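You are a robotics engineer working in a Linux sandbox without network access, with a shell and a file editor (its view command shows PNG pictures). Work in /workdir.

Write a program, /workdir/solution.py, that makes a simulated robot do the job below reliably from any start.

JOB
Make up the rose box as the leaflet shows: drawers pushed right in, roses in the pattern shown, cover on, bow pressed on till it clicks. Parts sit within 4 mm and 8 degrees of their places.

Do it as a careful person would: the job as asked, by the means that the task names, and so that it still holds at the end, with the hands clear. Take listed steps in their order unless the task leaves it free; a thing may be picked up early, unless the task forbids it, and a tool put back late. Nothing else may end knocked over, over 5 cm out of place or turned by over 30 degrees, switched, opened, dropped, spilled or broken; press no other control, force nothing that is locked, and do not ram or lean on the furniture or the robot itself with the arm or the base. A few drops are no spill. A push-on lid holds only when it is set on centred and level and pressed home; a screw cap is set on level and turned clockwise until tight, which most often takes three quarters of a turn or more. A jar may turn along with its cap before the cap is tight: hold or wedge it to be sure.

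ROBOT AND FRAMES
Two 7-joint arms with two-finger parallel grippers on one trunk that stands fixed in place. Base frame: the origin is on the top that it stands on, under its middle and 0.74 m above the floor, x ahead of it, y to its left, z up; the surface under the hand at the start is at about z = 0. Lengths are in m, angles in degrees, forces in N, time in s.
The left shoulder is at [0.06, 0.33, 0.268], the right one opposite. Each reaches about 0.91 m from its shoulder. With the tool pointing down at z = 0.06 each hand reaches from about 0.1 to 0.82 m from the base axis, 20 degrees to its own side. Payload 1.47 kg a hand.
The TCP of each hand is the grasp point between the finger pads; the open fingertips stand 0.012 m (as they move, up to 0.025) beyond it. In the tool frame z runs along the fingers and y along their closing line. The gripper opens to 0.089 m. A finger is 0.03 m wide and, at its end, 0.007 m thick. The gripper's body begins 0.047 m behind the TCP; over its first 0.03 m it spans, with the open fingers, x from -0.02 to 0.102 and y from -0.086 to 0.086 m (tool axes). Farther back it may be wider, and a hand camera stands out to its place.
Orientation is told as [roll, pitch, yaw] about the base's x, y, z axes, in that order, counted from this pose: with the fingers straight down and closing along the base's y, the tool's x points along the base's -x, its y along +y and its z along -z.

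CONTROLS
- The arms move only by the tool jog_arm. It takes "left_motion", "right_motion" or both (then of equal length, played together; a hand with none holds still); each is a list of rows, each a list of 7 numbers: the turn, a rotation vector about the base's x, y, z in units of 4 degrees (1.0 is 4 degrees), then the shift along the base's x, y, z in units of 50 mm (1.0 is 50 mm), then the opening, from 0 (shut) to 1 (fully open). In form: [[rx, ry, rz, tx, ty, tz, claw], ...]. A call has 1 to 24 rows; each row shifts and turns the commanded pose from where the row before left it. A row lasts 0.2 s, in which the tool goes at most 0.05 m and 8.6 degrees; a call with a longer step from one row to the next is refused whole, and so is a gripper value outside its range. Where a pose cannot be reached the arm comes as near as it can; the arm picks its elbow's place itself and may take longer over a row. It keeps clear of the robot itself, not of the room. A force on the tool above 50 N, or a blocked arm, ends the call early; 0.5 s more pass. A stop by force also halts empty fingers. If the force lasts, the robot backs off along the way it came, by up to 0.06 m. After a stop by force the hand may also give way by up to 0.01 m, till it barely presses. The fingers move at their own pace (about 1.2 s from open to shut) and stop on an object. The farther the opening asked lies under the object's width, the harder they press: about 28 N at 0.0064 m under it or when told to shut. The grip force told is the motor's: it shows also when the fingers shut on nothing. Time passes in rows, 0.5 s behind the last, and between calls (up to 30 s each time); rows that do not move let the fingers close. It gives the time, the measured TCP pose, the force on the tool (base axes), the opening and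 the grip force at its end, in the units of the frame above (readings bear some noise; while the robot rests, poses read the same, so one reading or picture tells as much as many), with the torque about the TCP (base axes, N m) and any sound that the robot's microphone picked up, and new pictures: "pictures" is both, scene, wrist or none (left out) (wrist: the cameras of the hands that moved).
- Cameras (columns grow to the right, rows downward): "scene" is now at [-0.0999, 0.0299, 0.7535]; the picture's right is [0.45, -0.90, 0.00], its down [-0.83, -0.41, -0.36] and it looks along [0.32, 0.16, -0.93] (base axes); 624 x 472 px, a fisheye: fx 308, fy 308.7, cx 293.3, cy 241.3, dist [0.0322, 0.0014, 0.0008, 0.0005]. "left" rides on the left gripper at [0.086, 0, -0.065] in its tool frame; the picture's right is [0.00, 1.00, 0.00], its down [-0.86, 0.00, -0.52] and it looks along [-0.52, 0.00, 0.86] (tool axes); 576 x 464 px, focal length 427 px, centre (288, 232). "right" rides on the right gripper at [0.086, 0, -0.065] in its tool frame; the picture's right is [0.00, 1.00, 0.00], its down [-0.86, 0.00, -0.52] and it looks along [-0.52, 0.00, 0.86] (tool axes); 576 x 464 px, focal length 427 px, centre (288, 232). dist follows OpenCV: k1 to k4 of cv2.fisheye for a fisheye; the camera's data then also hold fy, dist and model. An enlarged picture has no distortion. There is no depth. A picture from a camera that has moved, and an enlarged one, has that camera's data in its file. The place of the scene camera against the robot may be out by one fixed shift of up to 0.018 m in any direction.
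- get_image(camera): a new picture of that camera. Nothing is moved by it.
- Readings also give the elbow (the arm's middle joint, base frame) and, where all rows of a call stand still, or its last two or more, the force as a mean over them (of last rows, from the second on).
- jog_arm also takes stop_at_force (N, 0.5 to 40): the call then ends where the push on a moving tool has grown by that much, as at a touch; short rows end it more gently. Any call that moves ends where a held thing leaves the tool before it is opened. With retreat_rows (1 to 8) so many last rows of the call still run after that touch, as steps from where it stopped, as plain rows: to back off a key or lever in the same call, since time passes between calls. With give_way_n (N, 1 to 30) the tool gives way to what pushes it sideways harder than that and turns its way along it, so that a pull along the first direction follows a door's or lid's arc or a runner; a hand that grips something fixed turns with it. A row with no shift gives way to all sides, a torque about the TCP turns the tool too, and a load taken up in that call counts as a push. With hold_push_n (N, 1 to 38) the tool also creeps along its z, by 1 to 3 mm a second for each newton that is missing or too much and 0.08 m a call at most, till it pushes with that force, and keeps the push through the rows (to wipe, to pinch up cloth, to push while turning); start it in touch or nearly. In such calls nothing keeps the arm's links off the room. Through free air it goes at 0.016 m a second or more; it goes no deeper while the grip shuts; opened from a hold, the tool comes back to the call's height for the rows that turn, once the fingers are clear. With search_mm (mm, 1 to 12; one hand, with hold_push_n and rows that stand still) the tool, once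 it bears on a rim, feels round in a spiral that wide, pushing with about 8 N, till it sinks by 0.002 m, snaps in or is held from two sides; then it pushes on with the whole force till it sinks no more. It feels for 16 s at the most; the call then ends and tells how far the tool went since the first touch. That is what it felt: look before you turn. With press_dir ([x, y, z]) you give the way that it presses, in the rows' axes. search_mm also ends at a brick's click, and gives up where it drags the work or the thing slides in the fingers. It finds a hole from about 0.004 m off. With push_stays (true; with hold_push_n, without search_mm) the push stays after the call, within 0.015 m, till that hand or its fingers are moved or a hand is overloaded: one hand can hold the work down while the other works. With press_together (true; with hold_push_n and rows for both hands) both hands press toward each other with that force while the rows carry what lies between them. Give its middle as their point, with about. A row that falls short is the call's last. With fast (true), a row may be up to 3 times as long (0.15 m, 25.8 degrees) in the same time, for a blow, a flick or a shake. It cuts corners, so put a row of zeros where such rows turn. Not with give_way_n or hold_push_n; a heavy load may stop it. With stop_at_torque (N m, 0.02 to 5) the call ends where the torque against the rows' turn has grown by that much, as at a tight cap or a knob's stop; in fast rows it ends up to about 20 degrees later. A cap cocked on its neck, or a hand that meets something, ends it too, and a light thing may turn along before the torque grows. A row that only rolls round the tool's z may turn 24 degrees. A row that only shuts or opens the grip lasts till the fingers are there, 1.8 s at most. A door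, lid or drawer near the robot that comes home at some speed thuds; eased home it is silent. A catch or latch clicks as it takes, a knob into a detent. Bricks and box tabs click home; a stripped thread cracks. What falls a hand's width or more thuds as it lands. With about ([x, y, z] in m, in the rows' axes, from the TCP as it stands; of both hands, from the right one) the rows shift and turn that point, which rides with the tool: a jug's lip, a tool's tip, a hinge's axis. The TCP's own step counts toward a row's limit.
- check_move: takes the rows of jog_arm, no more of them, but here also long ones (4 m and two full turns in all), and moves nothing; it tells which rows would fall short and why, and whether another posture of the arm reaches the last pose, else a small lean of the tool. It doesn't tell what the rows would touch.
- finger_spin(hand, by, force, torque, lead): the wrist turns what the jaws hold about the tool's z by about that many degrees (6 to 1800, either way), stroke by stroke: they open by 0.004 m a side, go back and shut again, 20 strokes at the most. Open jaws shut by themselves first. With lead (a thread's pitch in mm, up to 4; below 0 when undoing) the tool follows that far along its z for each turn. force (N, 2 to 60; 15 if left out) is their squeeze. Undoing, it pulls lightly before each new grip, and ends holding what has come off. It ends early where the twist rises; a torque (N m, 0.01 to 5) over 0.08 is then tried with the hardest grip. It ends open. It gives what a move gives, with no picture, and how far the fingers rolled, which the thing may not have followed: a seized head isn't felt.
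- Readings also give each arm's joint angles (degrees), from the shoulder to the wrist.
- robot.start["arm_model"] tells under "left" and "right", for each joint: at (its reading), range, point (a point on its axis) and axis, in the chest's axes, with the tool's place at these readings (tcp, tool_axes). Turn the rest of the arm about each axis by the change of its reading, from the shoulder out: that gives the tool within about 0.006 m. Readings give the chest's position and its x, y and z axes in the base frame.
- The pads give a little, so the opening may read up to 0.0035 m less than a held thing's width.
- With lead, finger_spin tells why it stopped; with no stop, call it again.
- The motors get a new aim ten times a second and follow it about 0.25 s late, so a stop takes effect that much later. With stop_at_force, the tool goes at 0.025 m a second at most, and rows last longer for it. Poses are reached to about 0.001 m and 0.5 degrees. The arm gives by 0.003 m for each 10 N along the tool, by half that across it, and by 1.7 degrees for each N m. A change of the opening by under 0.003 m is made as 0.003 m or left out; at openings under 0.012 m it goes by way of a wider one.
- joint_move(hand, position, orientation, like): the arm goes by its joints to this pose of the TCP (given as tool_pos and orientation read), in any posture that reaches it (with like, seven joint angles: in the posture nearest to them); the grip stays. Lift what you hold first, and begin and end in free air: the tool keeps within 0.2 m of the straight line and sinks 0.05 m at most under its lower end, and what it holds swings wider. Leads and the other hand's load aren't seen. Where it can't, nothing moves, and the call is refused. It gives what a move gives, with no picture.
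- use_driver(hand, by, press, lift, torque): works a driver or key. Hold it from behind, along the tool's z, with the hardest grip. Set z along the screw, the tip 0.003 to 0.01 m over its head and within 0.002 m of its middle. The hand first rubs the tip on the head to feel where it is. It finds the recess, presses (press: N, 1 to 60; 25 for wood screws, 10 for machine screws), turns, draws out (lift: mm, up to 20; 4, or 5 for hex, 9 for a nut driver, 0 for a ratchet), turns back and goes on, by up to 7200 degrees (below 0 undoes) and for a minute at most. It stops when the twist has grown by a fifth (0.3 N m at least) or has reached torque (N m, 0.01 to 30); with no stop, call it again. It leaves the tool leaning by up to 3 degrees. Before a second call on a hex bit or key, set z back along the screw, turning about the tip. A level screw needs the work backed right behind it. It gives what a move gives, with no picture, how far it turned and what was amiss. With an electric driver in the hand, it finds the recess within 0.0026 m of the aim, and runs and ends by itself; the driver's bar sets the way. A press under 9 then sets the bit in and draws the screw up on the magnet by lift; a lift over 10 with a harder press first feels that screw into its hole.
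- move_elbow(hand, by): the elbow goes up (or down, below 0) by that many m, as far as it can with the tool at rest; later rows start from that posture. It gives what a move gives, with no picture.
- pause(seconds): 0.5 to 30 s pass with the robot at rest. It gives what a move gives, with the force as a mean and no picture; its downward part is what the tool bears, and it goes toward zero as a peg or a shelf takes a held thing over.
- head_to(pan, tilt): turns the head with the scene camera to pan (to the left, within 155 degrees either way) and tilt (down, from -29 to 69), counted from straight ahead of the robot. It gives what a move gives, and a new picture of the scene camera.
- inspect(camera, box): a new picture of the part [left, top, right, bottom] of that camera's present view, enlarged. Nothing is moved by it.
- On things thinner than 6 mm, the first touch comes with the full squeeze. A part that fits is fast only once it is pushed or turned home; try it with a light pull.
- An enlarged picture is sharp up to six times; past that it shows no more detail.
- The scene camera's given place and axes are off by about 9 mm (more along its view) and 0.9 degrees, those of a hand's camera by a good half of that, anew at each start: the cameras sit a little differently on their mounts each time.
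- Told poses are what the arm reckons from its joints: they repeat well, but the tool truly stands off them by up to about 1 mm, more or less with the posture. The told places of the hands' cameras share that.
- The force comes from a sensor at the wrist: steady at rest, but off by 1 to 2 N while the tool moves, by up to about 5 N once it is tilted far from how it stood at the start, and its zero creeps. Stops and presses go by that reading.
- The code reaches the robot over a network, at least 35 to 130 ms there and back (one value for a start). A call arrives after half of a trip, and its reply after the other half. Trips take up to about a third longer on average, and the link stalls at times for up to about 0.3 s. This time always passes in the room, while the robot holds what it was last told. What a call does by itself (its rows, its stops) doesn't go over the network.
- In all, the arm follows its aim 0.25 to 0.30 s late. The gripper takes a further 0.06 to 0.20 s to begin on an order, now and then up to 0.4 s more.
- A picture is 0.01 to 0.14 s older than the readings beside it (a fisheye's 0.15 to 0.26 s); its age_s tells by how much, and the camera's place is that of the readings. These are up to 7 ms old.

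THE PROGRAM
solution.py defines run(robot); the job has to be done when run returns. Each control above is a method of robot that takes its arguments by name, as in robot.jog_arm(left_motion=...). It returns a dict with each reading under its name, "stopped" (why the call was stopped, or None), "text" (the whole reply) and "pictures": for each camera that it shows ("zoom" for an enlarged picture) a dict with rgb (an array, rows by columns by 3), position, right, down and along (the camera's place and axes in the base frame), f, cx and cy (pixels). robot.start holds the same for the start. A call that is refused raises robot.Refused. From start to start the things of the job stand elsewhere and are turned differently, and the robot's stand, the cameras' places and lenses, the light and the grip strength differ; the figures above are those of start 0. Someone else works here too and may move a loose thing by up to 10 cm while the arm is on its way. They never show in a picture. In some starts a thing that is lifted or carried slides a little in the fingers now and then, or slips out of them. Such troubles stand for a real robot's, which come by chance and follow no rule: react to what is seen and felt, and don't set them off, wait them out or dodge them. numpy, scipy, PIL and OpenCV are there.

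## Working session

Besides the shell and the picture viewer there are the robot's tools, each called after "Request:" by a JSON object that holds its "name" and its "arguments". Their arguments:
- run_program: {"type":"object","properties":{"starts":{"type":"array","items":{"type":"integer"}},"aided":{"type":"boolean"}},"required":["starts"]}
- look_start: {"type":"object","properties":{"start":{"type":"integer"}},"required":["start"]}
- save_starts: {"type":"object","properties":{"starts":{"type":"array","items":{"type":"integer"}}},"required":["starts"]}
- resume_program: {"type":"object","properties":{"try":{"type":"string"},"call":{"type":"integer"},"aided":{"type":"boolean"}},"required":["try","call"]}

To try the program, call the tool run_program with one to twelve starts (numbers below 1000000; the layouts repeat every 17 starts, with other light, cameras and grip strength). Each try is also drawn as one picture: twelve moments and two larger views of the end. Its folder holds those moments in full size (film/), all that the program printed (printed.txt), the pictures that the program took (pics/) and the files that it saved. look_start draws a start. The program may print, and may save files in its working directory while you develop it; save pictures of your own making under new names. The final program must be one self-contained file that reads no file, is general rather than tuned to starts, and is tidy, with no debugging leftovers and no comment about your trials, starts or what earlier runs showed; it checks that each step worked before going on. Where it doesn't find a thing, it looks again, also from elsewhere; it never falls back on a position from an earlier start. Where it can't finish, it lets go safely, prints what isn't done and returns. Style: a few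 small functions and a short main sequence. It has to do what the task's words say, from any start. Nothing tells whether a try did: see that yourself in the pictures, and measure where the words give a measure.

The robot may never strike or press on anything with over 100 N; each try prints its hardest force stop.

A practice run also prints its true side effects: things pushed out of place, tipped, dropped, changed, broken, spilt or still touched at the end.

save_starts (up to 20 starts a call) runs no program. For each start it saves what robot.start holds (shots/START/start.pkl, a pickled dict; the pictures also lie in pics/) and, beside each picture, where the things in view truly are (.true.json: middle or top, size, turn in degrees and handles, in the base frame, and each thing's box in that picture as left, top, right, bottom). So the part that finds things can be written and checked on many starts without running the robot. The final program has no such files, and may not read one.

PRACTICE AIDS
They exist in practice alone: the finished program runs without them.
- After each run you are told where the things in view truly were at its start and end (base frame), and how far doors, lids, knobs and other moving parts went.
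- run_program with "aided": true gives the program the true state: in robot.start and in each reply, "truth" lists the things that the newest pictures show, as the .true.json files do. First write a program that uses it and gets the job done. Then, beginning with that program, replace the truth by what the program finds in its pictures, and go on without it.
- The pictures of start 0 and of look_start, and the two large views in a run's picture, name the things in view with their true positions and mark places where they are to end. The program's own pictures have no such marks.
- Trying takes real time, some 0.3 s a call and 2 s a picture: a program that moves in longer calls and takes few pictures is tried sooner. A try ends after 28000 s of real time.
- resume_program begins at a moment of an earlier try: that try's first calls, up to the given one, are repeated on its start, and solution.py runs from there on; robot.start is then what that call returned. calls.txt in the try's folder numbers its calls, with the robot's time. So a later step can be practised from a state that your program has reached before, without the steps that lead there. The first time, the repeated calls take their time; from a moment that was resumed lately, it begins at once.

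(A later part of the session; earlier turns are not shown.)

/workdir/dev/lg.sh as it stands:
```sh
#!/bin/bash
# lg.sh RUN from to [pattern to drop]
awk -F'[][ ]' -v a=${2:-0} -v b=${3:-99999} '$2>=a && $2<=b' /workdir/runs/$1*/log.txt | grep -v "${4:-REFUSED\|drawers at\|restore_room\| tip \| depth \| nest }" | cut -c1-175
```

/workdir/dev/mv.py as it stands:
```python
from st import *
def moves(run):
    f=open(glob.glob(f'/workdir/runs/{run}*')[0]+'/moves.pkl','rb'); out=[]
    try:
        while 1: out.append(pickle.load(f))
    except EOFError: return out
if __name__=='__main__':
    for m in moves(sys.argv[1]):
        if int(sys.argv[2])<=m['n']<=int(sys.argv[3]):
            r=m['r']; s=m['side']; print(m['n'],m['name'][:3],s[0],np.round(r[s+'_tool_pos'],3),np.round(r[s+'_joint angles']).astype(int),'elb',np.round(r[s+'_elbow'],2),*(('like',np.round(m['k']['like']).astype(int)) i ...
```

```bash
cd /workdir && ls src dev && wc -l src/* && dev/lg.sh 028_start0 125 150
```

```text
dev:
build.py
cal0.py
col.py
data.py
e1.py
e2.py
e3.py
e4.py
e5.py
e6.py
e7.py
e8.py
e9.py
ed.py
harness.py
k.py
kin0.py
kin1.py
lay.py
lg.sh
lm.py
meas0.py
mock.py
mont.py
mv.py
ortho.py
ov.py
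pl.py
ps.py
s1.py
st.py
sub.py
t.py
v1.py
v2.py
v3.py
v4.py
v5.py
v6.py
v7.py
v8.py
v9.py
w1.py
w10.py
w2.py
w3.py
w4.py
w5.py
w6.py
w7.py
w8.py
w9.py
x1.py
x2.py
xlib.py

src:
00_head.py
10_geometry.py
15_camera.py
16_things.py
17_table.py
20_arm.py
30_survey.py
40_handling.py
50_fitting.py
60_room.py
90_main.py
   55 src/00_head.py
  148 src/10_geometry.py
  141 src/15_camera.py
  301 src/16_things.py
   77 src/17_table.py
  320 src/20_arm.py
  217 src/30_survey.py
  205 src/40_handling.py
  240 src/50_fitting.py
  111 src/60_room.py
   98 src/90_main.py
 1913 total
[125 250s] drawer out 0.0416 -0.0002
[137 279s] drawer out 0.0009 0.0036
[137 279s] == fetch [0 1 2 3] real 227 cpu 30
[137 279s] plan red(0.235,0.368,0.019 y-104 t80 s0.80)<-0.4,0.7 t80> left 3 5.2 160
[142 289s] hover red(0.237,0.367,0.019 y-104 t80 s0.86)<1.3,-0.3 t80> [-0.0002  0.0008  0.    ] 0.84
[148 299s]    text: the left forearm leant on something, up to 177 N
[148 299s]    text: stopped in row 2 (left hand): the arm was blocked (forearm on something outside); the commanded pose is now the measured one
[148 299s] END real 240s cpu 30s
```

```bash
cd /workdir && python3 dev/mv.py 028_start0 136 148; cat src/00_head.py src/10_geometry.py
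```

```text
136 joi l [ 0.268 -0.06   0.225] [ 52 -12  -1 136  36  51 -90] elb [0.06 0.34 0.57] like [ 53 -12  -2 135  35  51 -90] 
138 joi l [0.137 0.087 0.154] [ 84 -20 -14 147  -1  73 160] elb [0.07 0.38 0.56] like [ 89 -20 -19 147  -2  73 161] 
139 joi l [0.215 0.287 0.086] [ 90  -4 -24 162 -34  79 168] elb [0.08 0.3  0.56] like [ 95  -4 -30 162 -35  79 168] 
141 jog l [0.233 0.349 0.07 ] [ 81  -7 -30 170 -48  73 169] elb [0.09 0.33 0.56] [ 0.3  0.4 -1.1] 0.0885 
143 jog l [0.233 0.349 0.07 ] [ 81  -7 -30 170 -48  73 169] elb [0.09 0.33 0.56] [ 0.5 -0.1 -0.9] 0.0471 
144 jog l [0.232 0.35  0.039] [ 80   4 -29 169 -49  63 172] elb [0.1  0.27 0.56] [ 0.4  0.2 -0.9] 0.0471 STOP
145 jog l [0.233 0.349 0.029] [ 80   8 -29 168 -48  60 173] elb [0.1  0.25 0.55] [ 0.5  0.5 -0.7] 0.0471 
146 jog l [0.233 0.349 0.029] [ 80   8 -29 168 -48  60 173] elb [0.1  0.25 0.55] [ 0.3  0.2 -0.3] 0.03 
147 jog l [0.232 0.35  0.085] [ 79 -13 -27 171 -48  78 167] elb [0.08 0.35 0.56] [-0.2 -0.4 -1.3] 0.03 
148 jog l [0.234 0.351 0.118] [ 80 -23 -26 171 -47  88 164] elb [0.07 0.4  0.56] [ 0.3  0.4 -0.8] 0.03 STOP
"""Make up the rose box: drawers in, roses in the leaflet's pattern, cover on, bow clicked on.

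Lengths are in metres and angles in degrees. A thing's yaw turns its own axes about the base's z;
the box has its long side along its own x and its drawer slots toward its own -y.
"""
from collections import Counter
from copy import copy
from dataclasses import dataclass, field, replace
from functools import lru_cache
from heapq import heappop, heappush
from itertools import islice, product

import cv2
import numpy as np
from scipy import ndimage, optimize
from scipy.spatial.transform import Rotation

# The leaflet's pattern from above, back row first, with the drawers toward the viewer.
PATTERN = [["red", "white", "purple", "red"],
           ["white", "purple", "red", "white"],
           ["purple", "red", "white", "purple"]]

# The parts.
BOX_HALF, FOAM_HALF, RIM_Z, FOAM_Z = np.array([0.106, 0.081]), np.array([0.102, 0.077]), 0.066, 0.074
HOLES = np.array([[x, y, FOAM_Z] for y in (0.05, 0, -0.05) for x in (-0.075, -0.025, 0.025, 0.075)])
SLOTS_X = (-0.05, 0.05)
DRAWER_HALF, DRAWER_Z, KNOB = np.array([0.028, 0.05]), 0.029, 0.013
HEAD_RADIUS, HEAD_TO_TOP, HEAD_TO_TIP = 0.02, 0.0165, 0.046
COVER_Z, PEG_Z, BOW_RADIUS, BOW_Z = 0.0535, 0.074, 0.036, 0.03
RACK_HALF, RACK_Z, STEM = np.array([0.08, 0.109]), 0.034, 0.027

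# The sixteen seats in the box: what goes there, and where in the box's axes. The roses' are numbered as the holes.
SEATS = [(colour, hole + [0, 0, HEAD_TO_TIP - STEM]) for colour, hole in zip(sum(PATTERN, []), HOLES)]
SEATS += [("drawer", (x, DRAWER_HALF[1] - BOX_HALF[1], 0.003)) for x in SLOTS_X]
SEATS += [("cover", (0, 0, RIM_Z)), ("bow", (0, 0, RIM_Z + COVER_Z))]
COVER, BOW = 14, 15
STAGES = {"drawers": (12, 13), "back row": range(4), "middle row": range(4, 8), "front row": range(8, 12),
          "cover": (COVER,), "bow": (BOW,)}

# The robot.
SHOULDER = {"left": np.array([0.06, 0.33, 0.268]), "right": np.array([0.06, -0.33, 0.268])}
JOINT_SIGN = {"left": np.array([-1, 1, -1, 1, -1, 1, -1]), "right": np.ones(7)}
JOINT_RANGE = np.array([[-135, -100, -105, 3, -110, -45, -170], [135, 112, 105, 177, 110, 165, 170]])  # as used
UPPER_ARM, FOREARM = np.array([0.0525, 0, 0.293]), np.array([-0.0775, 0, 0.3425])
WRIST = np.array([-0.076, 0, 0.2468])
CAMERA_PLACE, CAMERA_TILT = np.array([0.086, 0, -0.065]), 31.0
FULL_GAP, FINGER_HALF = 0.0888, 0.015
LEAST_ROOM = 0.485  # that the shoulders need to each side; no wall stands nearer
WORST_COST = 9.0  # moves that cost more are not made
UP = np.array([0, 0, 1.0])
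MIDDLE = np.array([0.33, 0.18, 0])  # of the part of the table that is searched


class Trouble(Exception):
    """A step did not work out."""


# ---------------------------------------------------------------- geometry

def norm(v):
    return np.linalg.norm(v, axis=-1)


def unit(v):
    return v / np.maximum(norm(v), 1e-12)[..., None]


def wrap(angle, period=360):
    return (angle + period / 2) % period - period / 2


def heading(v):
    return np.degrees(np.arctan2(v[1], v[0]))


def at_height(point, z):
    return np.array([point[0], point[1], z])


def turn(axes, *angles):
    """Rotation matrices from Euler angles, each a number or an array."""
    angles = np.stack(np.broadcast_arrays(*angles), -1)
    matrices = Rotation.from_euler(axes, angles.reshape(-1, len(axes)), degrees=True).as_matrix()
    return matrices.reshape(angles.shape[:-1] + (3, 3))


def tool_axes(yaw, lean=0.0):
    """Fingers down, camera opposite to yaw; a positive lean moves the hand's body toward yaw."""
    return turn("ZY", yaw, lean) @ np.diag([-1.0, 1, -1])


def lattice(half, step):
    """Points that fill a rectangle round the origin, its edges included."""
    xs, ys = (np.linspace(-h, h, int(np.ceil(2 * h / step)) + 1) for h in half)
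    return np.array([[x, y, 0] for x in xs for y in ys])


def forward(side, joints):
    """Elbow, wrist, TCP and tool axes for rows of joint angles."""
    q = np.atleast_2d(joints) * JOINT_SIGN[side]
    upper = turn("ZYZ", *q[:, :3].T)
    fore = upper @ turn("Y", q[:, 3])
    last = fore @ turn("ZY", *q[:, 4:6].T)
    elbow = SHOULDER[side] + upper @ UPPER_ARM
    wrist = elbow + fore @ FOREARM
    return elbow, wrist, wrist + last @ WRIST, last @ turn("Z", q[:, 6] + 180)


def inverse(side, pos, axes):
    """Rows of joint angles that reach a pose: closed form, for each of many angles of the last joint."""
    roll = np.repeat(np.arange(-170, 171, 2.0), 2)
    last = axes @ turn("Z", 180 - roll)
    span = pos - last @ WRIST - SHOULDER[side]
    bend = (norm(span) ** 2 - norm(UPPER_ARM) ** 2 - norm(FOREARM) ** 2) / (2 * norm(UPPER_ARM) * norm(FOREARM))
    elbow = np.degrees(np.arccos(bend.clip(-1, 1)) + np.arctan2(*UPPER_ARM[::2]) - np.arctan2(*FOREARM[::2]))
    slant = np.degrees(np.arctan2(*(UPPER_ARM + turn("Y", elbow) @ FOREARM).T[::2]))
    along, hinge = unit(span), last[:, :, 1]
    share = (along * hinge).sum(1)
    across = hinge - share[:, None] * along
    cos = -share / np.tan(np.radians(elbow - slant)) / np.maximum(norm(across), 1e-9)
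    sin = np.resize([1, -1], len(roll)) * np.sqrt((1 - cos ** 2).clip(0))
    inward = unit(cos[:, None] * unit(across) + sin[:, None] * np.cross(along, unit(across)))
    upper = np.stack([inward, np.cross(along, inward), along], -1) @ turn("Y", -slant)
    rest = (upper @ turn("Y", elbow)).transpose(0, 2, 1) @ last
    q = np.degrees([np.arctan2(upper[:, 1, 2], upper[:, 0, 2]), np.arccos(upper[:, 2, 2].clip(-1, 1)),
                    np.arctan2(upper[:, 2, 1], -upper[:, 2, 0]), np.radians(elbow),
                    np.arctan2(-rest[:, 0, 1], rest[:, 1, 1]), np.arctan2(-rest[:, 2, 0], rest[:, 2, 2]),
                    np.radians(roll)]).T[(abs(bend) < 1) & (abs(cos) < 1)]
    q = wrap(np.r_[q, q * [1, -1, 1, 1, 1, 1, 1] + [180, 0, 180, 0, 0, 0, 0]] * JOINT_SIGN[side])
    return q[((q > JOINT_RANGE[0]) & (q < JOINT_RANGE[1])).all(1)]


def finger_reach(gap):
    """How far the fingertips stand beyond the TCP."""
    return np.sqrt(0.055 ** 2 - (gap / 2 - 0.009) ** 2) - 0.03


@lru_cache
def hand_balls(gap):
    """The hand as balls (x, y, z, radius) in its tool axes."""
    tip = finger_reach(gap)
    balls = [(0, 0, -0.068, 0.021), (-0.038, 0, -0.1, 0.024), (0.06, 0, -0.11, 0.012),
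             (0, 0, -0.175, 0.044), (0, 0, -0.25, 0.055)]
    for s in (-1, 1):
        balls += [(x, s * (gap / 2 + 0.003), tip - 0.003, 0.003) for x in (-0.012, 0, 0.012)]
        balls += [(x, s * (gap / 2 + 0.006), tip - 0.022, 0.006) for x in (-0.009, 0.009)]
        balls += [(0, s * (gap / 2 + 0.012), tip - 0.048, 0.015), (0, s * (gap / 2 + 0.03), -0.055, 0.017),
                  (0, s * 0.03, -0.068, 0.021), (0, s * 0.018, -0.115, 0.038), (0.092, s * 0.008, -0.085, 0.02)]
    return np.array(balls)


def placed(balls, pos, axes):
    """Balls given in tool axes, in the base frame (for one pose or for rows of poses)."""
    centres = np.expand_dims(pos, -2) + balls[:, :3] @ np.swapaxes(axes, -1, -2)
    return np.concatenate([centres, np.broadcast_to(balls[:, 3:], centres.shape[:-1] + (1,))], -1)


def arm_balls(side, joints):
    """Upper arm (first four), forearm and wrist as a chain of balls, for rows of joint angles."""
    q = np.atleast_2d(joints) * JOINT_SIGN[side]
    upper = turn("ZYZ", *q[:, :3].T)
    shoulder = placed(np.array([[0, 0, 0, 0.06], [0, -0.07, 0, 0.06]]), SHOULDER[side], turn("Z", q[:, 0]))
    middle = placed(np.array([[0, 0, 0.16, 0.06], [*UPPER_ARM, 0.07]]), SHOULDER[side], upper)
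    fore = np.array([[0, 0.088, 0, 0.05], [-0.07, 0.08, 0.09, 0.05], [-0.0775, 0, 0.13, 0.06],
                     [-0.0775, 0, 0.24, 0.06], [*FOREARM, 0.075]])
    return np.concatenate([shoulder, middle, placed(fore, middle[:, 1, :3], upper @ turn("Y", q[:, 3]))], 1)


def ball_gaps(a, b):
    """Least distance between two sets of balls (the leading axes broadcast)."""
    a, b = a[..., :, None, :], b[..., None, :, :]
    return (norm(a[..., :3] - b[..., :3]) - a[..., 3] - b[..., 3]).min((-1, -2))


@dataclass(eq=False)
class Block:
    """A solid: a cuboid with half sizes, grown by a radius."""
    centre: np.ndarray
    half: tuple
    axes: np.ndarray = field(default_factory=lambda: np.eye(3))
    radius: float = 0.0

    def distance(self, points):
        out = abs((points - self.centre) @ self.axes) - self.half
        return norm(out.clip(0)) + out.max(-1).clip(None, 0) - self.radius

    def corners(self):
        """Balls whose hull is the solid's part above the table."""
        points = self.centre + np.array(list(product((-1, 1), repeat=3))) * self.half @ self.axes.T
        return np.c_[points[:, :2], points[:, 2].clip(0), np.full(8, self.radius)]


def clearance(balls, solids):
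    """Distance of each ball to the nearest of the solids."""
    gaps = [solid.distance(balls[..., :3]) for solid in solids]
    return np.min(gaps + [np.ones(balls.shape[:-1])], axis=0) - balls[..., 3]


STAND = [Block(np.array([0, 0, 0.4]), (0.015, 0.015, 0.4), radius=0.015),
         Block(np.array([0, 0, 0]), (0, 0, 0), radius=0.058),
         Block(np.array([0.035, 0, 0.07]), (0.05, 0.03, 0.03))]
STAND += [Block(at_height(shoulder, z), (0, 0, z), radius=radius)
          for shoulder in SHOULDER.values() for z, radius in ((0, 0.068), (0.13, 0.056))]
```

```bash
cd /workdir && cat src/15_camera.py src/16_things.py
```

```text
# ---------------------------------------------------------------- pictures

def ramp(value, none, full):
    return ((value - none) / (full - none)).clip(0, 1)


def texture(light):
    """How much fine detail there is round each pixel."""
    level = np.log(light + 0.04)
    detail = cv2.GaussianBlur(abs(level - cv2.GaussianBlur(level, (0, 0), 2)), (0, 0), 1.5)
    return cv2.erode(cv2.dilate(detail, np.ones((3, 3))), np.ones((9, 9)))


# How much a pixel looks like something, from its log red/green (a), log blue/green (b) and lightness.
CHANNELS = {
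    "light": lambda a, b, light: light,
    "red": lambda a, b, light: ramp(a - abs(b), 0.35, 0.6),
    "purple": lambda a, b, light: ramp(b, 0.2, 0.4) * ramp(a, 0, 0.1) * ramp(light, 0.6, 0.45),
    "white": lambda a, b, light: (ramp(np.hypot(a, 0.7 * b), 0.26, 0.17) * ramp(light, 0.85, 0.6)
                                  * ramp(light, 0.05, 0.09) * ramp(texture(light), 0.006, 0.014)
                                  * ramp(-a - 0.5 * b, 0.15, 0.07)),
    "green": lambda a, b, light: ramp(-a - b, 0.45, 0.65) * ramp(-a, 0.1, 0.2),
    "foam": lambda a, b, light: ramp(-a - 0.5 * b, 0.05, 0.17) * ramp(light, 0.8, 0.6),
    "yellow": lambda a, b, light: ramp(-b, 0.5, 0.75) * ramp(a, -0.1, 0),
    "pink": lambda a, b, light: ramp(a, 0.12, 0.22) * ramp(b, 0, 0.08) * ramp(a - b, 0, 0.08) * ramp(light, 0.2, 0.3),
    "lilac": lambda a, b, light: ramp(b - a, 0, 0.08) * ramp(b, 0.1, 0.2) * ramp(light, 0.2, 0.3) * ramp(a, 0, 0.05),
    "peg": lambda a, b, light: ramp(abs(a - 0.44), 0.2, 0.1) * ramp(abs(b - 0.15), 0.15, 0.08) * ramp(light, 0.3, 0.4),
    "copper": lambda a, b, light: ramp(a - b, 0, 0.4),
    "brown": lambda a, b, light: ramp(a - b, 0.3, 0.45) * ramp(-b, 0.12, 0.22),
    "wall": lambda a, b, light: ramp(a - b, 0.1, 0.22),
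    "cream": lambda a, b, light: ramp(light, 0.35, 0.8),
    "dim": lambda a, b, light: ramp(light, 0.72, 0.45),
    "ink": lambda a, b, light: ramp(light, 0.8, 0.55),
    "other": lambda a, b, light: np.maximum(ramp(texture(light), 0.01, 0.03), ramp(light, 0.45, 0.35)),
}


def square(middle, count, step):
    """A level grid of points round the middle: rows go along x, columns along y."""
    offsets = np.arange(-count, count + 1) * step
    return middle + np.stack(np.broadcast_arrays(offsets[:, None], offsets[None], 0.0), -1)


class Camera:
    """A camera with what has been learnt of it: how it sits on its mount, and its colour cast."""

    def __init__(self):
        self.mount = np.zeros(7)  # turn (radians) and shift in its own axes, share of focal length
        self.casts = []

    def white(self, rgb):
        """The table's colour in a picture: the bright part of it, with the cast of the first pictures."""
        pixels = rgb[::6, ::6].reshape(-1, 3)
        low, high = np.percentile(pixels[:, 1], [72, 94])
        bright = np.median(pixels[(pixels[:, 1] >= low) & (pixels[:, 1] <= high)], axis=0)
        self.casts.append(bright)
        usual = np.median(self.casts[:9], axis=0)
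        return usual * max(bright[1] / usual[1], 0.85)


class View:
    """A picture, and the way between its pixels and the base frame."""

    def __init__(self, camera, picture):
        self.camera, self.picture = camera, picture
        rgb = cv2.GaussianBlur(np.asarray(picture["rgb"], np.float32), (0, 0), 0.8)
        rgb /= camera.white(rgb)
        red, green, blue = np.log(rgb + 0.04).transpose(2, 0, 1)
        self.colour = red - green, blue - green, rgb.mean(2)
        self.channels = {"seen": (np.asarray(picture["rgb"]).max(2) > 0).astype(np.float32)}
        self.channels["seen"] = cv2.morphologyEx(self.channels["seen"], cv2.MORPH_CLOSE, np.ones((9, 9)))
        self.centre = np.array([picture["cx"], picture["cy"]])
        self.told_axes = np.array([picture["right"], picture["down"], picture["along"]], float).T

    eye = property(lambda self: self.picture["position"] + self.told_axes @ self.camera.mount[3:6])
    axes = property(lambda self: self.told_axes @ Rotation.from_rotvec(self.camera.mount[:3]).as_matrix())
    focal = property(lambda self: self.picture["f"] * (1 + self.camera.mount[6]))

    def pixels(self, points):
        local = (points - self.eye) @ self.axes
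        return self.centre + self.focal * local[..., :2] / local[..., 2:].clip(1e-3)

    def rays(self, pixels):
        flat = (np.asarray(pixels, float) - self.centre) / self.focal
        return unit(np.concatenate([flat, np.ones_like(flat[..., :1])], -1) @ self.axes.T)

    def onto(self, points, z):
        """Where the points appear on a level plane."""
        return self.eye + (points - self.eye) * (z - self.eye[2]) / (points - self.eye)[..., 2:]

    def channel(self, name):
        if name not in self.channels:
            self.channels[name] = CHANNELS[name](*self.colour).astype(np.float32)
        return self.channels[name]

    def sample(self, name, points):
        """A channel's values at a grid of points."""
        border = cv2.BORDER_CONSTANT if name == "seen" else cv2.BORDER_REPLICATE
        where = self.pixels(points).clip(-9, 9999).astype(np.float32)
        return cv2.remap(self.channel(name), where, None, cv2.INTER_LINEAR, borderMode=border)

    def outline(self, points):
        return cv2.convexHull(self.pixels(points).clip(-9999, 9999).astype(np.int32))

    def shows(self, point, radius):
        """Whether the picture holds all of a level disc."""
        return self.sample("seen", square(point, 4, radius / 4)).mean() > 0.9

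    def hide(self, balls):
        """Marks what lies behind the hull of some balls as not seen."""
        balls = balls[(balls[:, :3] - self.eye) @ self.axes[:, 2] > balls[:, 3]]
        if len(balls):
            rim = turn("Z", np.arange(0, 360, 30))[:, :, 0] @ self.axes.T
            points = balls[:, None, :3] + (1.15 * balls[:, None, 3:] + 0.002) * rim
            cv2.fillConvexPoly(self.channels["seen"], self.outline(points.reshape(-1, 3)), 0)

    def without(self, things, margin):
        """The same view with some things marked as not seen."""
        view = copy(self)
        view.channels = {**self.channels, "seen": self.channels["seen"].copy()}
        for thing in things:
            view.hide(np.concatenate([solid.corners() for solid in thing.solids()]) + [0, 0, 0, margin])
        return view


def flatten(pictures, step=0.0015):
    """Joins pictures that were taken from one place into one that looks straight down on the table."""
    grid = square(np.array([0.38, 0.22, 0]), int(0.82 / step), step)
    grid = grid[abs(grid[:, 0, 0] - 0.4) < 0.47]
    rgb, nearest = np.zeros(grid.shape, np.uint8), np.ones(grid.shape[:2])
    for picture in pictures:
        view = View(Camera(), picture)
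        pixels = view.pixels(grid).astype(np.float32)
        off = abs(2 * pixels / picture["rgb"].shape[1::-1] - 1).max(-1) + 0.01
        rgb[off < nearest] = cv2.remap(picture["rgb"], pixels, None, cv2.INTER_LINEAR)[off < nearest]
        nearest = np.minimum(nearest, off)
    row, column = (view.eye - grid[0, 0])[:2] / step
    return dict(rgb=rgb, position=view.eye, right=(0, 1, 0), down=(1, 0, 0), along=(0, 0, -1),
                f=view.eye[2] / step, cx=column, cy=row)


# ---------------------------------------------------------------- things

def disc(x, y, *rings):
    """Points on level circles, each given as (radius, z)."""
    circle = turn("Z", np.arange(0, 360, 15))[:, :, 0]
    return np.concatenate([radius * circle + [x, y, z] for radius, z in rings])


def slab(x, y, half, *heights):
    return np.array([[x + sx * half[0], y + sy * half[1], z] for sx in (-1, 1) for sy in (-1, 1) for z in heights])


def frame(channel, half, width, z):
    """The four sides of a level rim."""
    return [(channel, slab(*s * way * (half - width), np.where(way, width, half), z)) for way in np.eye(2) for s in (-1, 1)]


def rose_shape(colour):
    return [("green", disc(0, 0, (0.002, -HEAD_TO_TIP), (0.0033, -0.044), (0.0033, -0.019))),
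            ("green", disc(0, 0, (0.005, -0.02), (0.012, -0.016), (0.0152, -0.011))),
            (colour, disc(0, 0, (0.0155, -0.011), (0.0198, -0.001), (0.0195, 0.008), (0.012, HEAD_TO_TOP)))]


COLOURS = ("red", "white", "purple")
NAMES = {"drawer": "drawer", "cover": "cover", "bow": "bow", **{colour: colour + " rose" for colour in COLOURS}}
SHEET = turn("Y", 30.5) @ np.array([[0, 0, 1], [0, 1, 0], [1, 0, 0]])  # from (up the leaflet, to its left, 0)

# What each kind looks like: convex parts in its own axes, each with the channel that shows it.
SHAPES = {
    "box": [("foam", slab(0, 0, FOAM_HALF, RIM_Z, FOAM_Z))],
    "veiled box": [("dim", np.r_[slab(0, 0, FOAM_HALF, FOAM_Z), slab(0, 0, (0.09, 0.065), 0.1)])],
    "drawer": [("pink", disc(0, -0.0222, (0.018, 0.025))), ("lilac", disc(0, 0.0222, (0.018, 0.025))),
               *frame("cream", DRAWER_HALF, 0.0012, DRAWER_Z)],
    "cover": frame("copper", BOX_HALF - 0.0011, 0.0016, COVER_Z),
    "peg": [("peg", disc(0, 0, (0.0062, PEG_Z - 0.003), (0.0062, PEG_Z - 0.001)))],
    "bow": [("yellow", disc(0, 0, (BOW_RADIUS, 0.001), (BOW_RADIUS - 0.002, 0.01)))],
    "rack": [("brown", slab(0, 0, RACK_HALF, 0, RACK_Z))],
    "leaflet": [("ink", part @ SHEET.T) for part in (
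        slab(0.0425, -0.101, (0.0315, 0.041), 0), disc(0.048, 0.098, (0.036, 0)), disc(0.126, 0.147, (0.03, 0)),
        disc(0.125, 0.048, (0.028, 0)), slab(0.116, -0.052, (0.026, 0.049), 0))],
    **{colour: rose_shape(colour) for colour in COLOURS},
}

# What room each kind takes: blocks in its own axes, each as (middle, half sizes, radius).
BODIES = {
    "box": [((0, 0, 0), (*BOX_HALF, FOAM_Z), 0)],
    "drawer": [((0, 0, 0), (*DRAWER_HALF, DRAWER_Z), 0), ((0, -0.056, 0.015), (0, 0, 0), 0.007)],
    "cover": [((0, 0, 0), (*BOX_HALF, COVER_Z), 0), ((0, 0, 0.06), (0, 0, 0.007), 0.007)],
    "bow": [((0, 0, 0), (0.022, 0.022, 0), 0.013), ((0, 0, 0), (0, 0, 0.018), 0.012)],
    "rack": [((0, 0, 0), (*RACK_HALF, RACK_Z), 0)],
    "lane": [((0, 0, 0), (0.04, 0.064, DRAWER_Z), 0)],
    **dict.fromkeys(COLOURS, [((0, 0, 0), (0, 0, 0), HEAD_RADIUS), ((0, 0, -0.03), (0, 0, 0.012), 0.0035)]),
}

# How well a match must score in a close picture to count as the thing.
LEAST_SCORE = {"rack": 0.25, "cover": 0.2, "drawer": 0.32, "bow": 0.35, "red": 0.5, "purple": 0.5, "white": 0.42}


@dataclass(eq=False)
class Thing:
    """Something on the table. Its place is the middle of its foot, or of its head for a rose."""
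    kind: str
    pos: np.ndarray
    axes: np.ndarray = field(default_factory=lambda: np.eye(3))
    score: float = 0.0
    filled: set = field(default_factory=set)  # of the box: the seats that have their parts
    ajar: dict = field(default_factory=dict)  # of the box: by how much drawers still stand out of their seats

    yaw = property(lambda self: heading(self.axes[:, 0]))
    tilt = property(lambda self: np.degrees(np.arccos(self.axes[2, 2].clip(-1, 1))))
    is_rose = property(lambda self: self.kind in COLOURS)

    def place(self, points):
        return self.pos + np.asarray(points) @ self.axes.T

    def local(self, points):
        return (points - self.pos) @ self.axes

    def turned(self, angle):
        return replace(self, axes=turn("Z", angle) @ self.axes)

    def moved(self, shift):
        return replace(self, pos=self.pos + shift)

    def carried(self, pos, axes):
        """The thing, given in the axes of a pose, in the base frame."""
        return replace(self, pos=pos + axes @ self.pos, axes=axes @ self.axes)

    def seen_from(self, pos, axes):
        """The thing in the axes of a pose."""
        return self.carried(-pos @ axes, axes.T)

    def seat(self, number):
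        """The part that belongs in one of the box's seats, as it sits there."""
        return Thing(SEATS[number][0], self.place(SEATS[number][1]), self.axes)

    def contents(self):
        return [self.seat(number) for number in self.filled]

    def open_seats(self, seats):
        return [number for number in seats if number not in self.filled]

    def parts(self):
        if COVER in self.filled:
            return Thing("veiled box", self.pos, self.axes).parts() + self.seat(COVER).parts()
        heads = [(None, part.parts()[-1][1]) for part in self.contents() if part.is_rose]
        return [(channel, self.place(points)) for channel, points in SHAPES[self.kind]] + heads

    def channels(self):
        return {channel for channel, _ in self.parts() if channel}

    def solids(self):
        if self.kind == "leaflet":
            return [Block(self.place(SHEET @ [0.148, 0, 0]), (0.15, 0.207, 0.002), self.axes @ SHEET)]
        own = [Block(self.place(middle), half, self.axes, radius) for middle, half, radius in BODIES[self.kind]]
        return own + [solid for part in self.contents() for solid in part.solids()[:1 if part.is_rose else 2]]

    def balls(self):
        """The thing itself as balls, kept off the level it stands on."""
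        if self.is_rose:
            return placed(np.array([[0, 0, 0, HEAD_RADIUS - 0.003], [0, 0, -0.035, 0.003]]), self.pos, self.axes)
        (_, half, radius), *others = BODIES[self.kind]
        plan = lattice(np.add(half[:2], radius) - 0.008, 0.025)
        levels = [np.c_[plan + z * UP, np.full(len(plan), 0.008)] for z in np.arange(0.016, max(half[2], 0.02), 0.027)]
        return placed(np.vstack(levels + [[*middle, radius] for middle, _, radius in others if middle[2]]),
                      self.pos, self.axes)


# ---------------------------------------------------------------- finding things in pictures

def edges(image):
    """Positive just inside the bright parts of an image, negative just outside."""
    return -cv2.Laplacian(cv2.GaussianBlur(image, (0, 0), 1.5), cv2.CV_32F)


def draw(view, thing, z, count, step):
    """How a thing would look on a level grid round it, for each of its channels."""
    images = {channel: np.zeros((2 * (2 * count + 1),) * 2, np.uint8) for channel in thing.channels()}
    toward = view.eye - thing.pos
    for channel, points in sorted(thing.parts(), key=lambda part: (part[0] is None, part[1].mean(0) @ toward)):
        cells = 2 * ((view.onto(points, z) - thing.pos)[:, 1::-1] / step + count) + 0.5
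        hull = cv2.convexHull(np.round(16 * cells).astype(np.int32))
        for name, image in images.items():
            cv2.fillConvexPoly(image, hull, 255 * (name == channel), cv2.LINE_8, 4)
    return {name: cv2.resize(image / np.float32(255), None, fx=0.5, fy=0.5, interpolation=cv2.INTER_AREA)
            for name, image in images.items()}


def search(views, guesses, reach, step, count=1):
    """Slides the guesses for a thing over the views by up to reach, and gives the best matches.

    The guesses share their x and y. A match scores 1 if all its outline is there.
    """
    first = guesses[0]
    points = np.concatenate([points for guess in guesses for _, points in guess.parts()])
    z, span = points[:, 2].mean(), int(reach / step) + 1
    size = int(max(abs(view.onto(points, z) - first.pos)[:, :2].max() for view in views) / step) + 6
    grid = square(at_height(first.pos, z), span + size, step)
    seen = [cv2.erode(view.sample("seen", grid), np.ones((5, 5))) for view in views]
    maps = [{name: edges(view.sample(name, grid)) * mask for name in first.channels()}
            for view, mask in zip(views, seen)]
    scores, weights = np.zeros((len(guesses), 2 * span + 1, 2 * span + 1), np.float32), np.zeros(len(guesses))
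    for (i, guess), (view, shown) in product(enumerate(guesses), zip(views, maps)):
        for name, image in draw(view, guess, z, size, step).items():
            scores[i] += cv2.matchTemplate(shown[name], image, cv2.TM_CCORR)
            weights[i] += (edges(image) * image).sum()
    shifts = square(np.zeros(3), span, step)
    scores /= np.sqrt(weights * weights.mean())[:, None, None].astype(np.float32)
    best, matches = scores.max(0), []
    for _ in range(count):
        row, column = np.array(np.unravel_index(best[1:-1, 1:-1].argmax(), (2 * span - 1,) * 2)) + 1
        i = scores[:, row, column].argmax()
        between = [np.clip((high - low) / max(2 * (2 * middle - low - high), 1e-6), -0.5, 0.5) for low, middle, high in
                   (scores[i, row - 1:row + 2, column], scores[i, row, column - 1:column + 2])]
        matches.append(replace(guesses[i].moved(shifts[row, column] + step * np.r_[between, 0]),
                               score=float(scores[i, row, column] * np.sqrt(weights.mean() / weights[i]))))
        best[norm(shifts - shifts[row, column]) < 0.03] = -1
    return matches


def find(view, thing, reach, yaws, count=1):
    """The best matches for a thing, at any of the yaws and anywhere within reach."""
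    return search([view], [thing.turned(yaw) for yaw in yaws], reach, 0.003, count)


def refine(views, thing, reach=0.025):
    """A thing's place and yaw, from a guess that is within a few degrees."""
    spread = np.arange(-6, 7) * {"bow": 0, "peg": 0, "drawer": 3}.get(thing.kind, 1)
    rough = search(views, [thing.turned(angle) for angle in np.unique(spread)], reach, 0.002)[0]
    fine = search(views, [rough.turned(angle) for angle in np.unique(spread / 5)], 0.004, 0.0008)[0]
    return replace(fine, score=rough.score)


def rose_poses(colour, place, floor, step=20):
    """A rose that stands at a place, with its stem in the floor if that is raised, and tipped ones."""
    tipped = [(tilt, way) for tilt in (80, 135) for way in range(0, 360, step)] + [(180, 0)]
    return [Thing(colour, at_height(place, max(floor - STEM, 0) + HEAD_TO_TIP))] + [
        Thing(colour, at_height(place, floor + 0.019), turn("ZY", way, tilt)) for tilt, way in tipped]


def refine_rose(views, rose, floor):
    """A rose's colour, place and tilt, from a guess at its place; floor(place) is the height under it."""
    rose = search(views, rose_poses(rose.kind, rose.pos, floor(rose.pos)), 0.028, 0.002)[0]
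    shares = {colour: np.mean([view.sample(colour, square(rose.pos, 4, 0.004)) for view in views])
              for colour in ("red", "purple")}
    colour = max(shares, key=shares.get) if max(shares.values()) > 0.15 else "white"
    rough = search(views, rose_poses(colour, rose.pos, floor(rose.pos)), 0.015, 0.002)[0]
    nods = [0] if rough.tilt < 1 else np.arange(-2, 3) * (12 if rough.tilt > 100 else 0)
    turns = [0] if rough.tilt < 1 else np.arange(-3, 4) * (4 if rough.tilt < 170 else 26)
    guesses = [replace(rough, axes=turn("Z", angle) @ rough.axes @ turn("Y", nod))
               for angle, nod in product(turns, np.unique(nods))]
    return replace(search(views, guesses, 0.005, 0.0013)[0], score=rough.score)


def find_holes(view, box):
    """The holes of the foam that show empty, as {number: place}."""
    found = {}
    for number, hole in enumerate(box.place(HOLES)):
        grid = square(hole - 0.0015 * UP, 44, 0.0005)
        light = view.sample("light", grid)
        foam = view.sample("foam", grid) * view.sample("seen", grid) > 0.5
        if foam.mean() < 0.25:
            continue
        labels, count = ndimage.label(light < 0.55 * np.median(light[foam]))
        for blob in (labels == label for label in range(1, count + 1)):
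            if not 130 < blob.sum() < 480:
                continue
            middle = grid[blob].mean(0)
            away = norm(grid - middle)
            ring = (away > 0.0065) & (away < 0.008)
            if norm(middle - hole) < 0.014 and away[blob].max() < 0.0068 and foam[ring].mean() > 0.7:
                found[number] = middle
    return found


def fit_to_holes(box, holes):
    """The box moved onto its holes as found; they set its yaw too where they lie far enough apart."""
    model, found = box.place(HOLES[list(holes)]), np.array(list(holes.values()))
    a, b = (points[:, 0] - points[:, 0].mean() + 1j * (points[:, 1] - points[:, 1].mean()) for points in (model, found))
    box = box.turned(np.angle((b * a.conj()).sum(), deg=True) if abs(a).max() > 0.04 else 0)
    return box.moved(at_height((found - box.place(HOLES[list(holes)])).mean(0), 0))


def fit_mount(camera, misses, extras=0):
    """Sets a camera's mount, and gives some extra unknowns, so that misses(extras) in pixels are least."""
    def errors(x):
        camera.mount = x[:7]
        return np.r_[np.ravel(misses(x[7:])), 0.4 * x[:7] / np.repeat([0.01, 0.005, 0.006], [3, 3, 1])]

    x = optimize.least_squares(errors, np.r_[camera.mount, np.zeros(extras)], loss="soft_l1", x_scale=0.01).x
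    camera.mount = x[:7]
    return x[7:]


def calibrate(camera, sightings, box):
    """Makes a hand camera's sightings (view, hole numbers, pixels) of the box agree; gives the box."""
    def posed(x):
        return box.moved(at_height(x, 0)).turned(np.degrees(x[2]))

    return posed(fit_mount(camera, lambda x: np.concatenate(
        [view.pixels(posed(x).place(HOLES[numbers] - 0.0015 * UP)) - pixels for view, numbers, pixels in sightings]), 3))


def align(view, things):
    """Makes the scene camera show things at the places where the hands' cameras have found them."""
    pairs = [(thing, search([view], [thing], 0.035, 0.002)[0]) for thing in things]
    pairs = [(thing.pos, view.pixels(match.pos)) for thing, match in pairs if match.score > 0.3]
    fit_mount(view.camera, lambda _: [view.pixels(place) - pixel for place, pixel in pairs])


def slot_evidence(view, box):
    """Above 0 if the box's front shows dark slots, below 0 if it shows a plain wall, else 0."""
    def light(x, half):
        patch = box.place([[[x + u, -BOX_HALF[1], z] for u in np.linspace(-half, half, 9)] for z in (0.026, 0.03, 0.033)])
        return np.median(view.sample("light", patch)) if view.sample("seen", patch).mean() > 0.7 else np.nan

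    if unit(view.eye - box.place([0, -BOX_HALF[1], 0.03])) @ -box.axes[:, 1] < 0.24:
        return 0.0
    return float(np.nan_to_num(0.82 - np.mean([light(x, 0.022) for x in SLOTS_X]) / light(0, 0.014)).clip(-0.3, 0.3))


def find_stem_tip(view, rose):
    """The end of a held rose's stem, taken to lie a stem's length from the head; None if it doesn't show."""
    ahead = rose.place([0, 0, -0.034])
    ray = unit(ahead - view.eye)
    along = unit(np.cross(np.cross(ray, -rose.axes[:, 2]), ray))
    cells = square(np.zeros(3), 70, 0.0004)
    grid = ahead + cells[..., :1] * along + cells[..., 1:2] * np.cross(ray, along)
    green = cv2.morphologyEx(np.uint8(view.sample("green", grid) > 0.4), cv2.MORPH_OPEN, np.ones((4, 4)))
    labels, count = ndimage.label(green)
    sizes = np.bincount(labels[:, 45:96].ravel(), minlength=count + 1)[1:]
    if not count or sizes.max() < 60:
        return None
    stem = grid[labels == sizes.argmax() + 1]
    lengths = stem @ along
    ray = unit(stem[lengths > lengths.max() - 0.003].mean(0) - view.eye)
    near = (rose.pos - view.eye) @ ray
    square_miss = norm(rose.pos - view.eye) ** 2 - near ** 2
    return view.eye + ray * (near + np.sqrt(max((HEAD_TO_TIP - 0.001) ** 2 - square_miss, 0)))
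```

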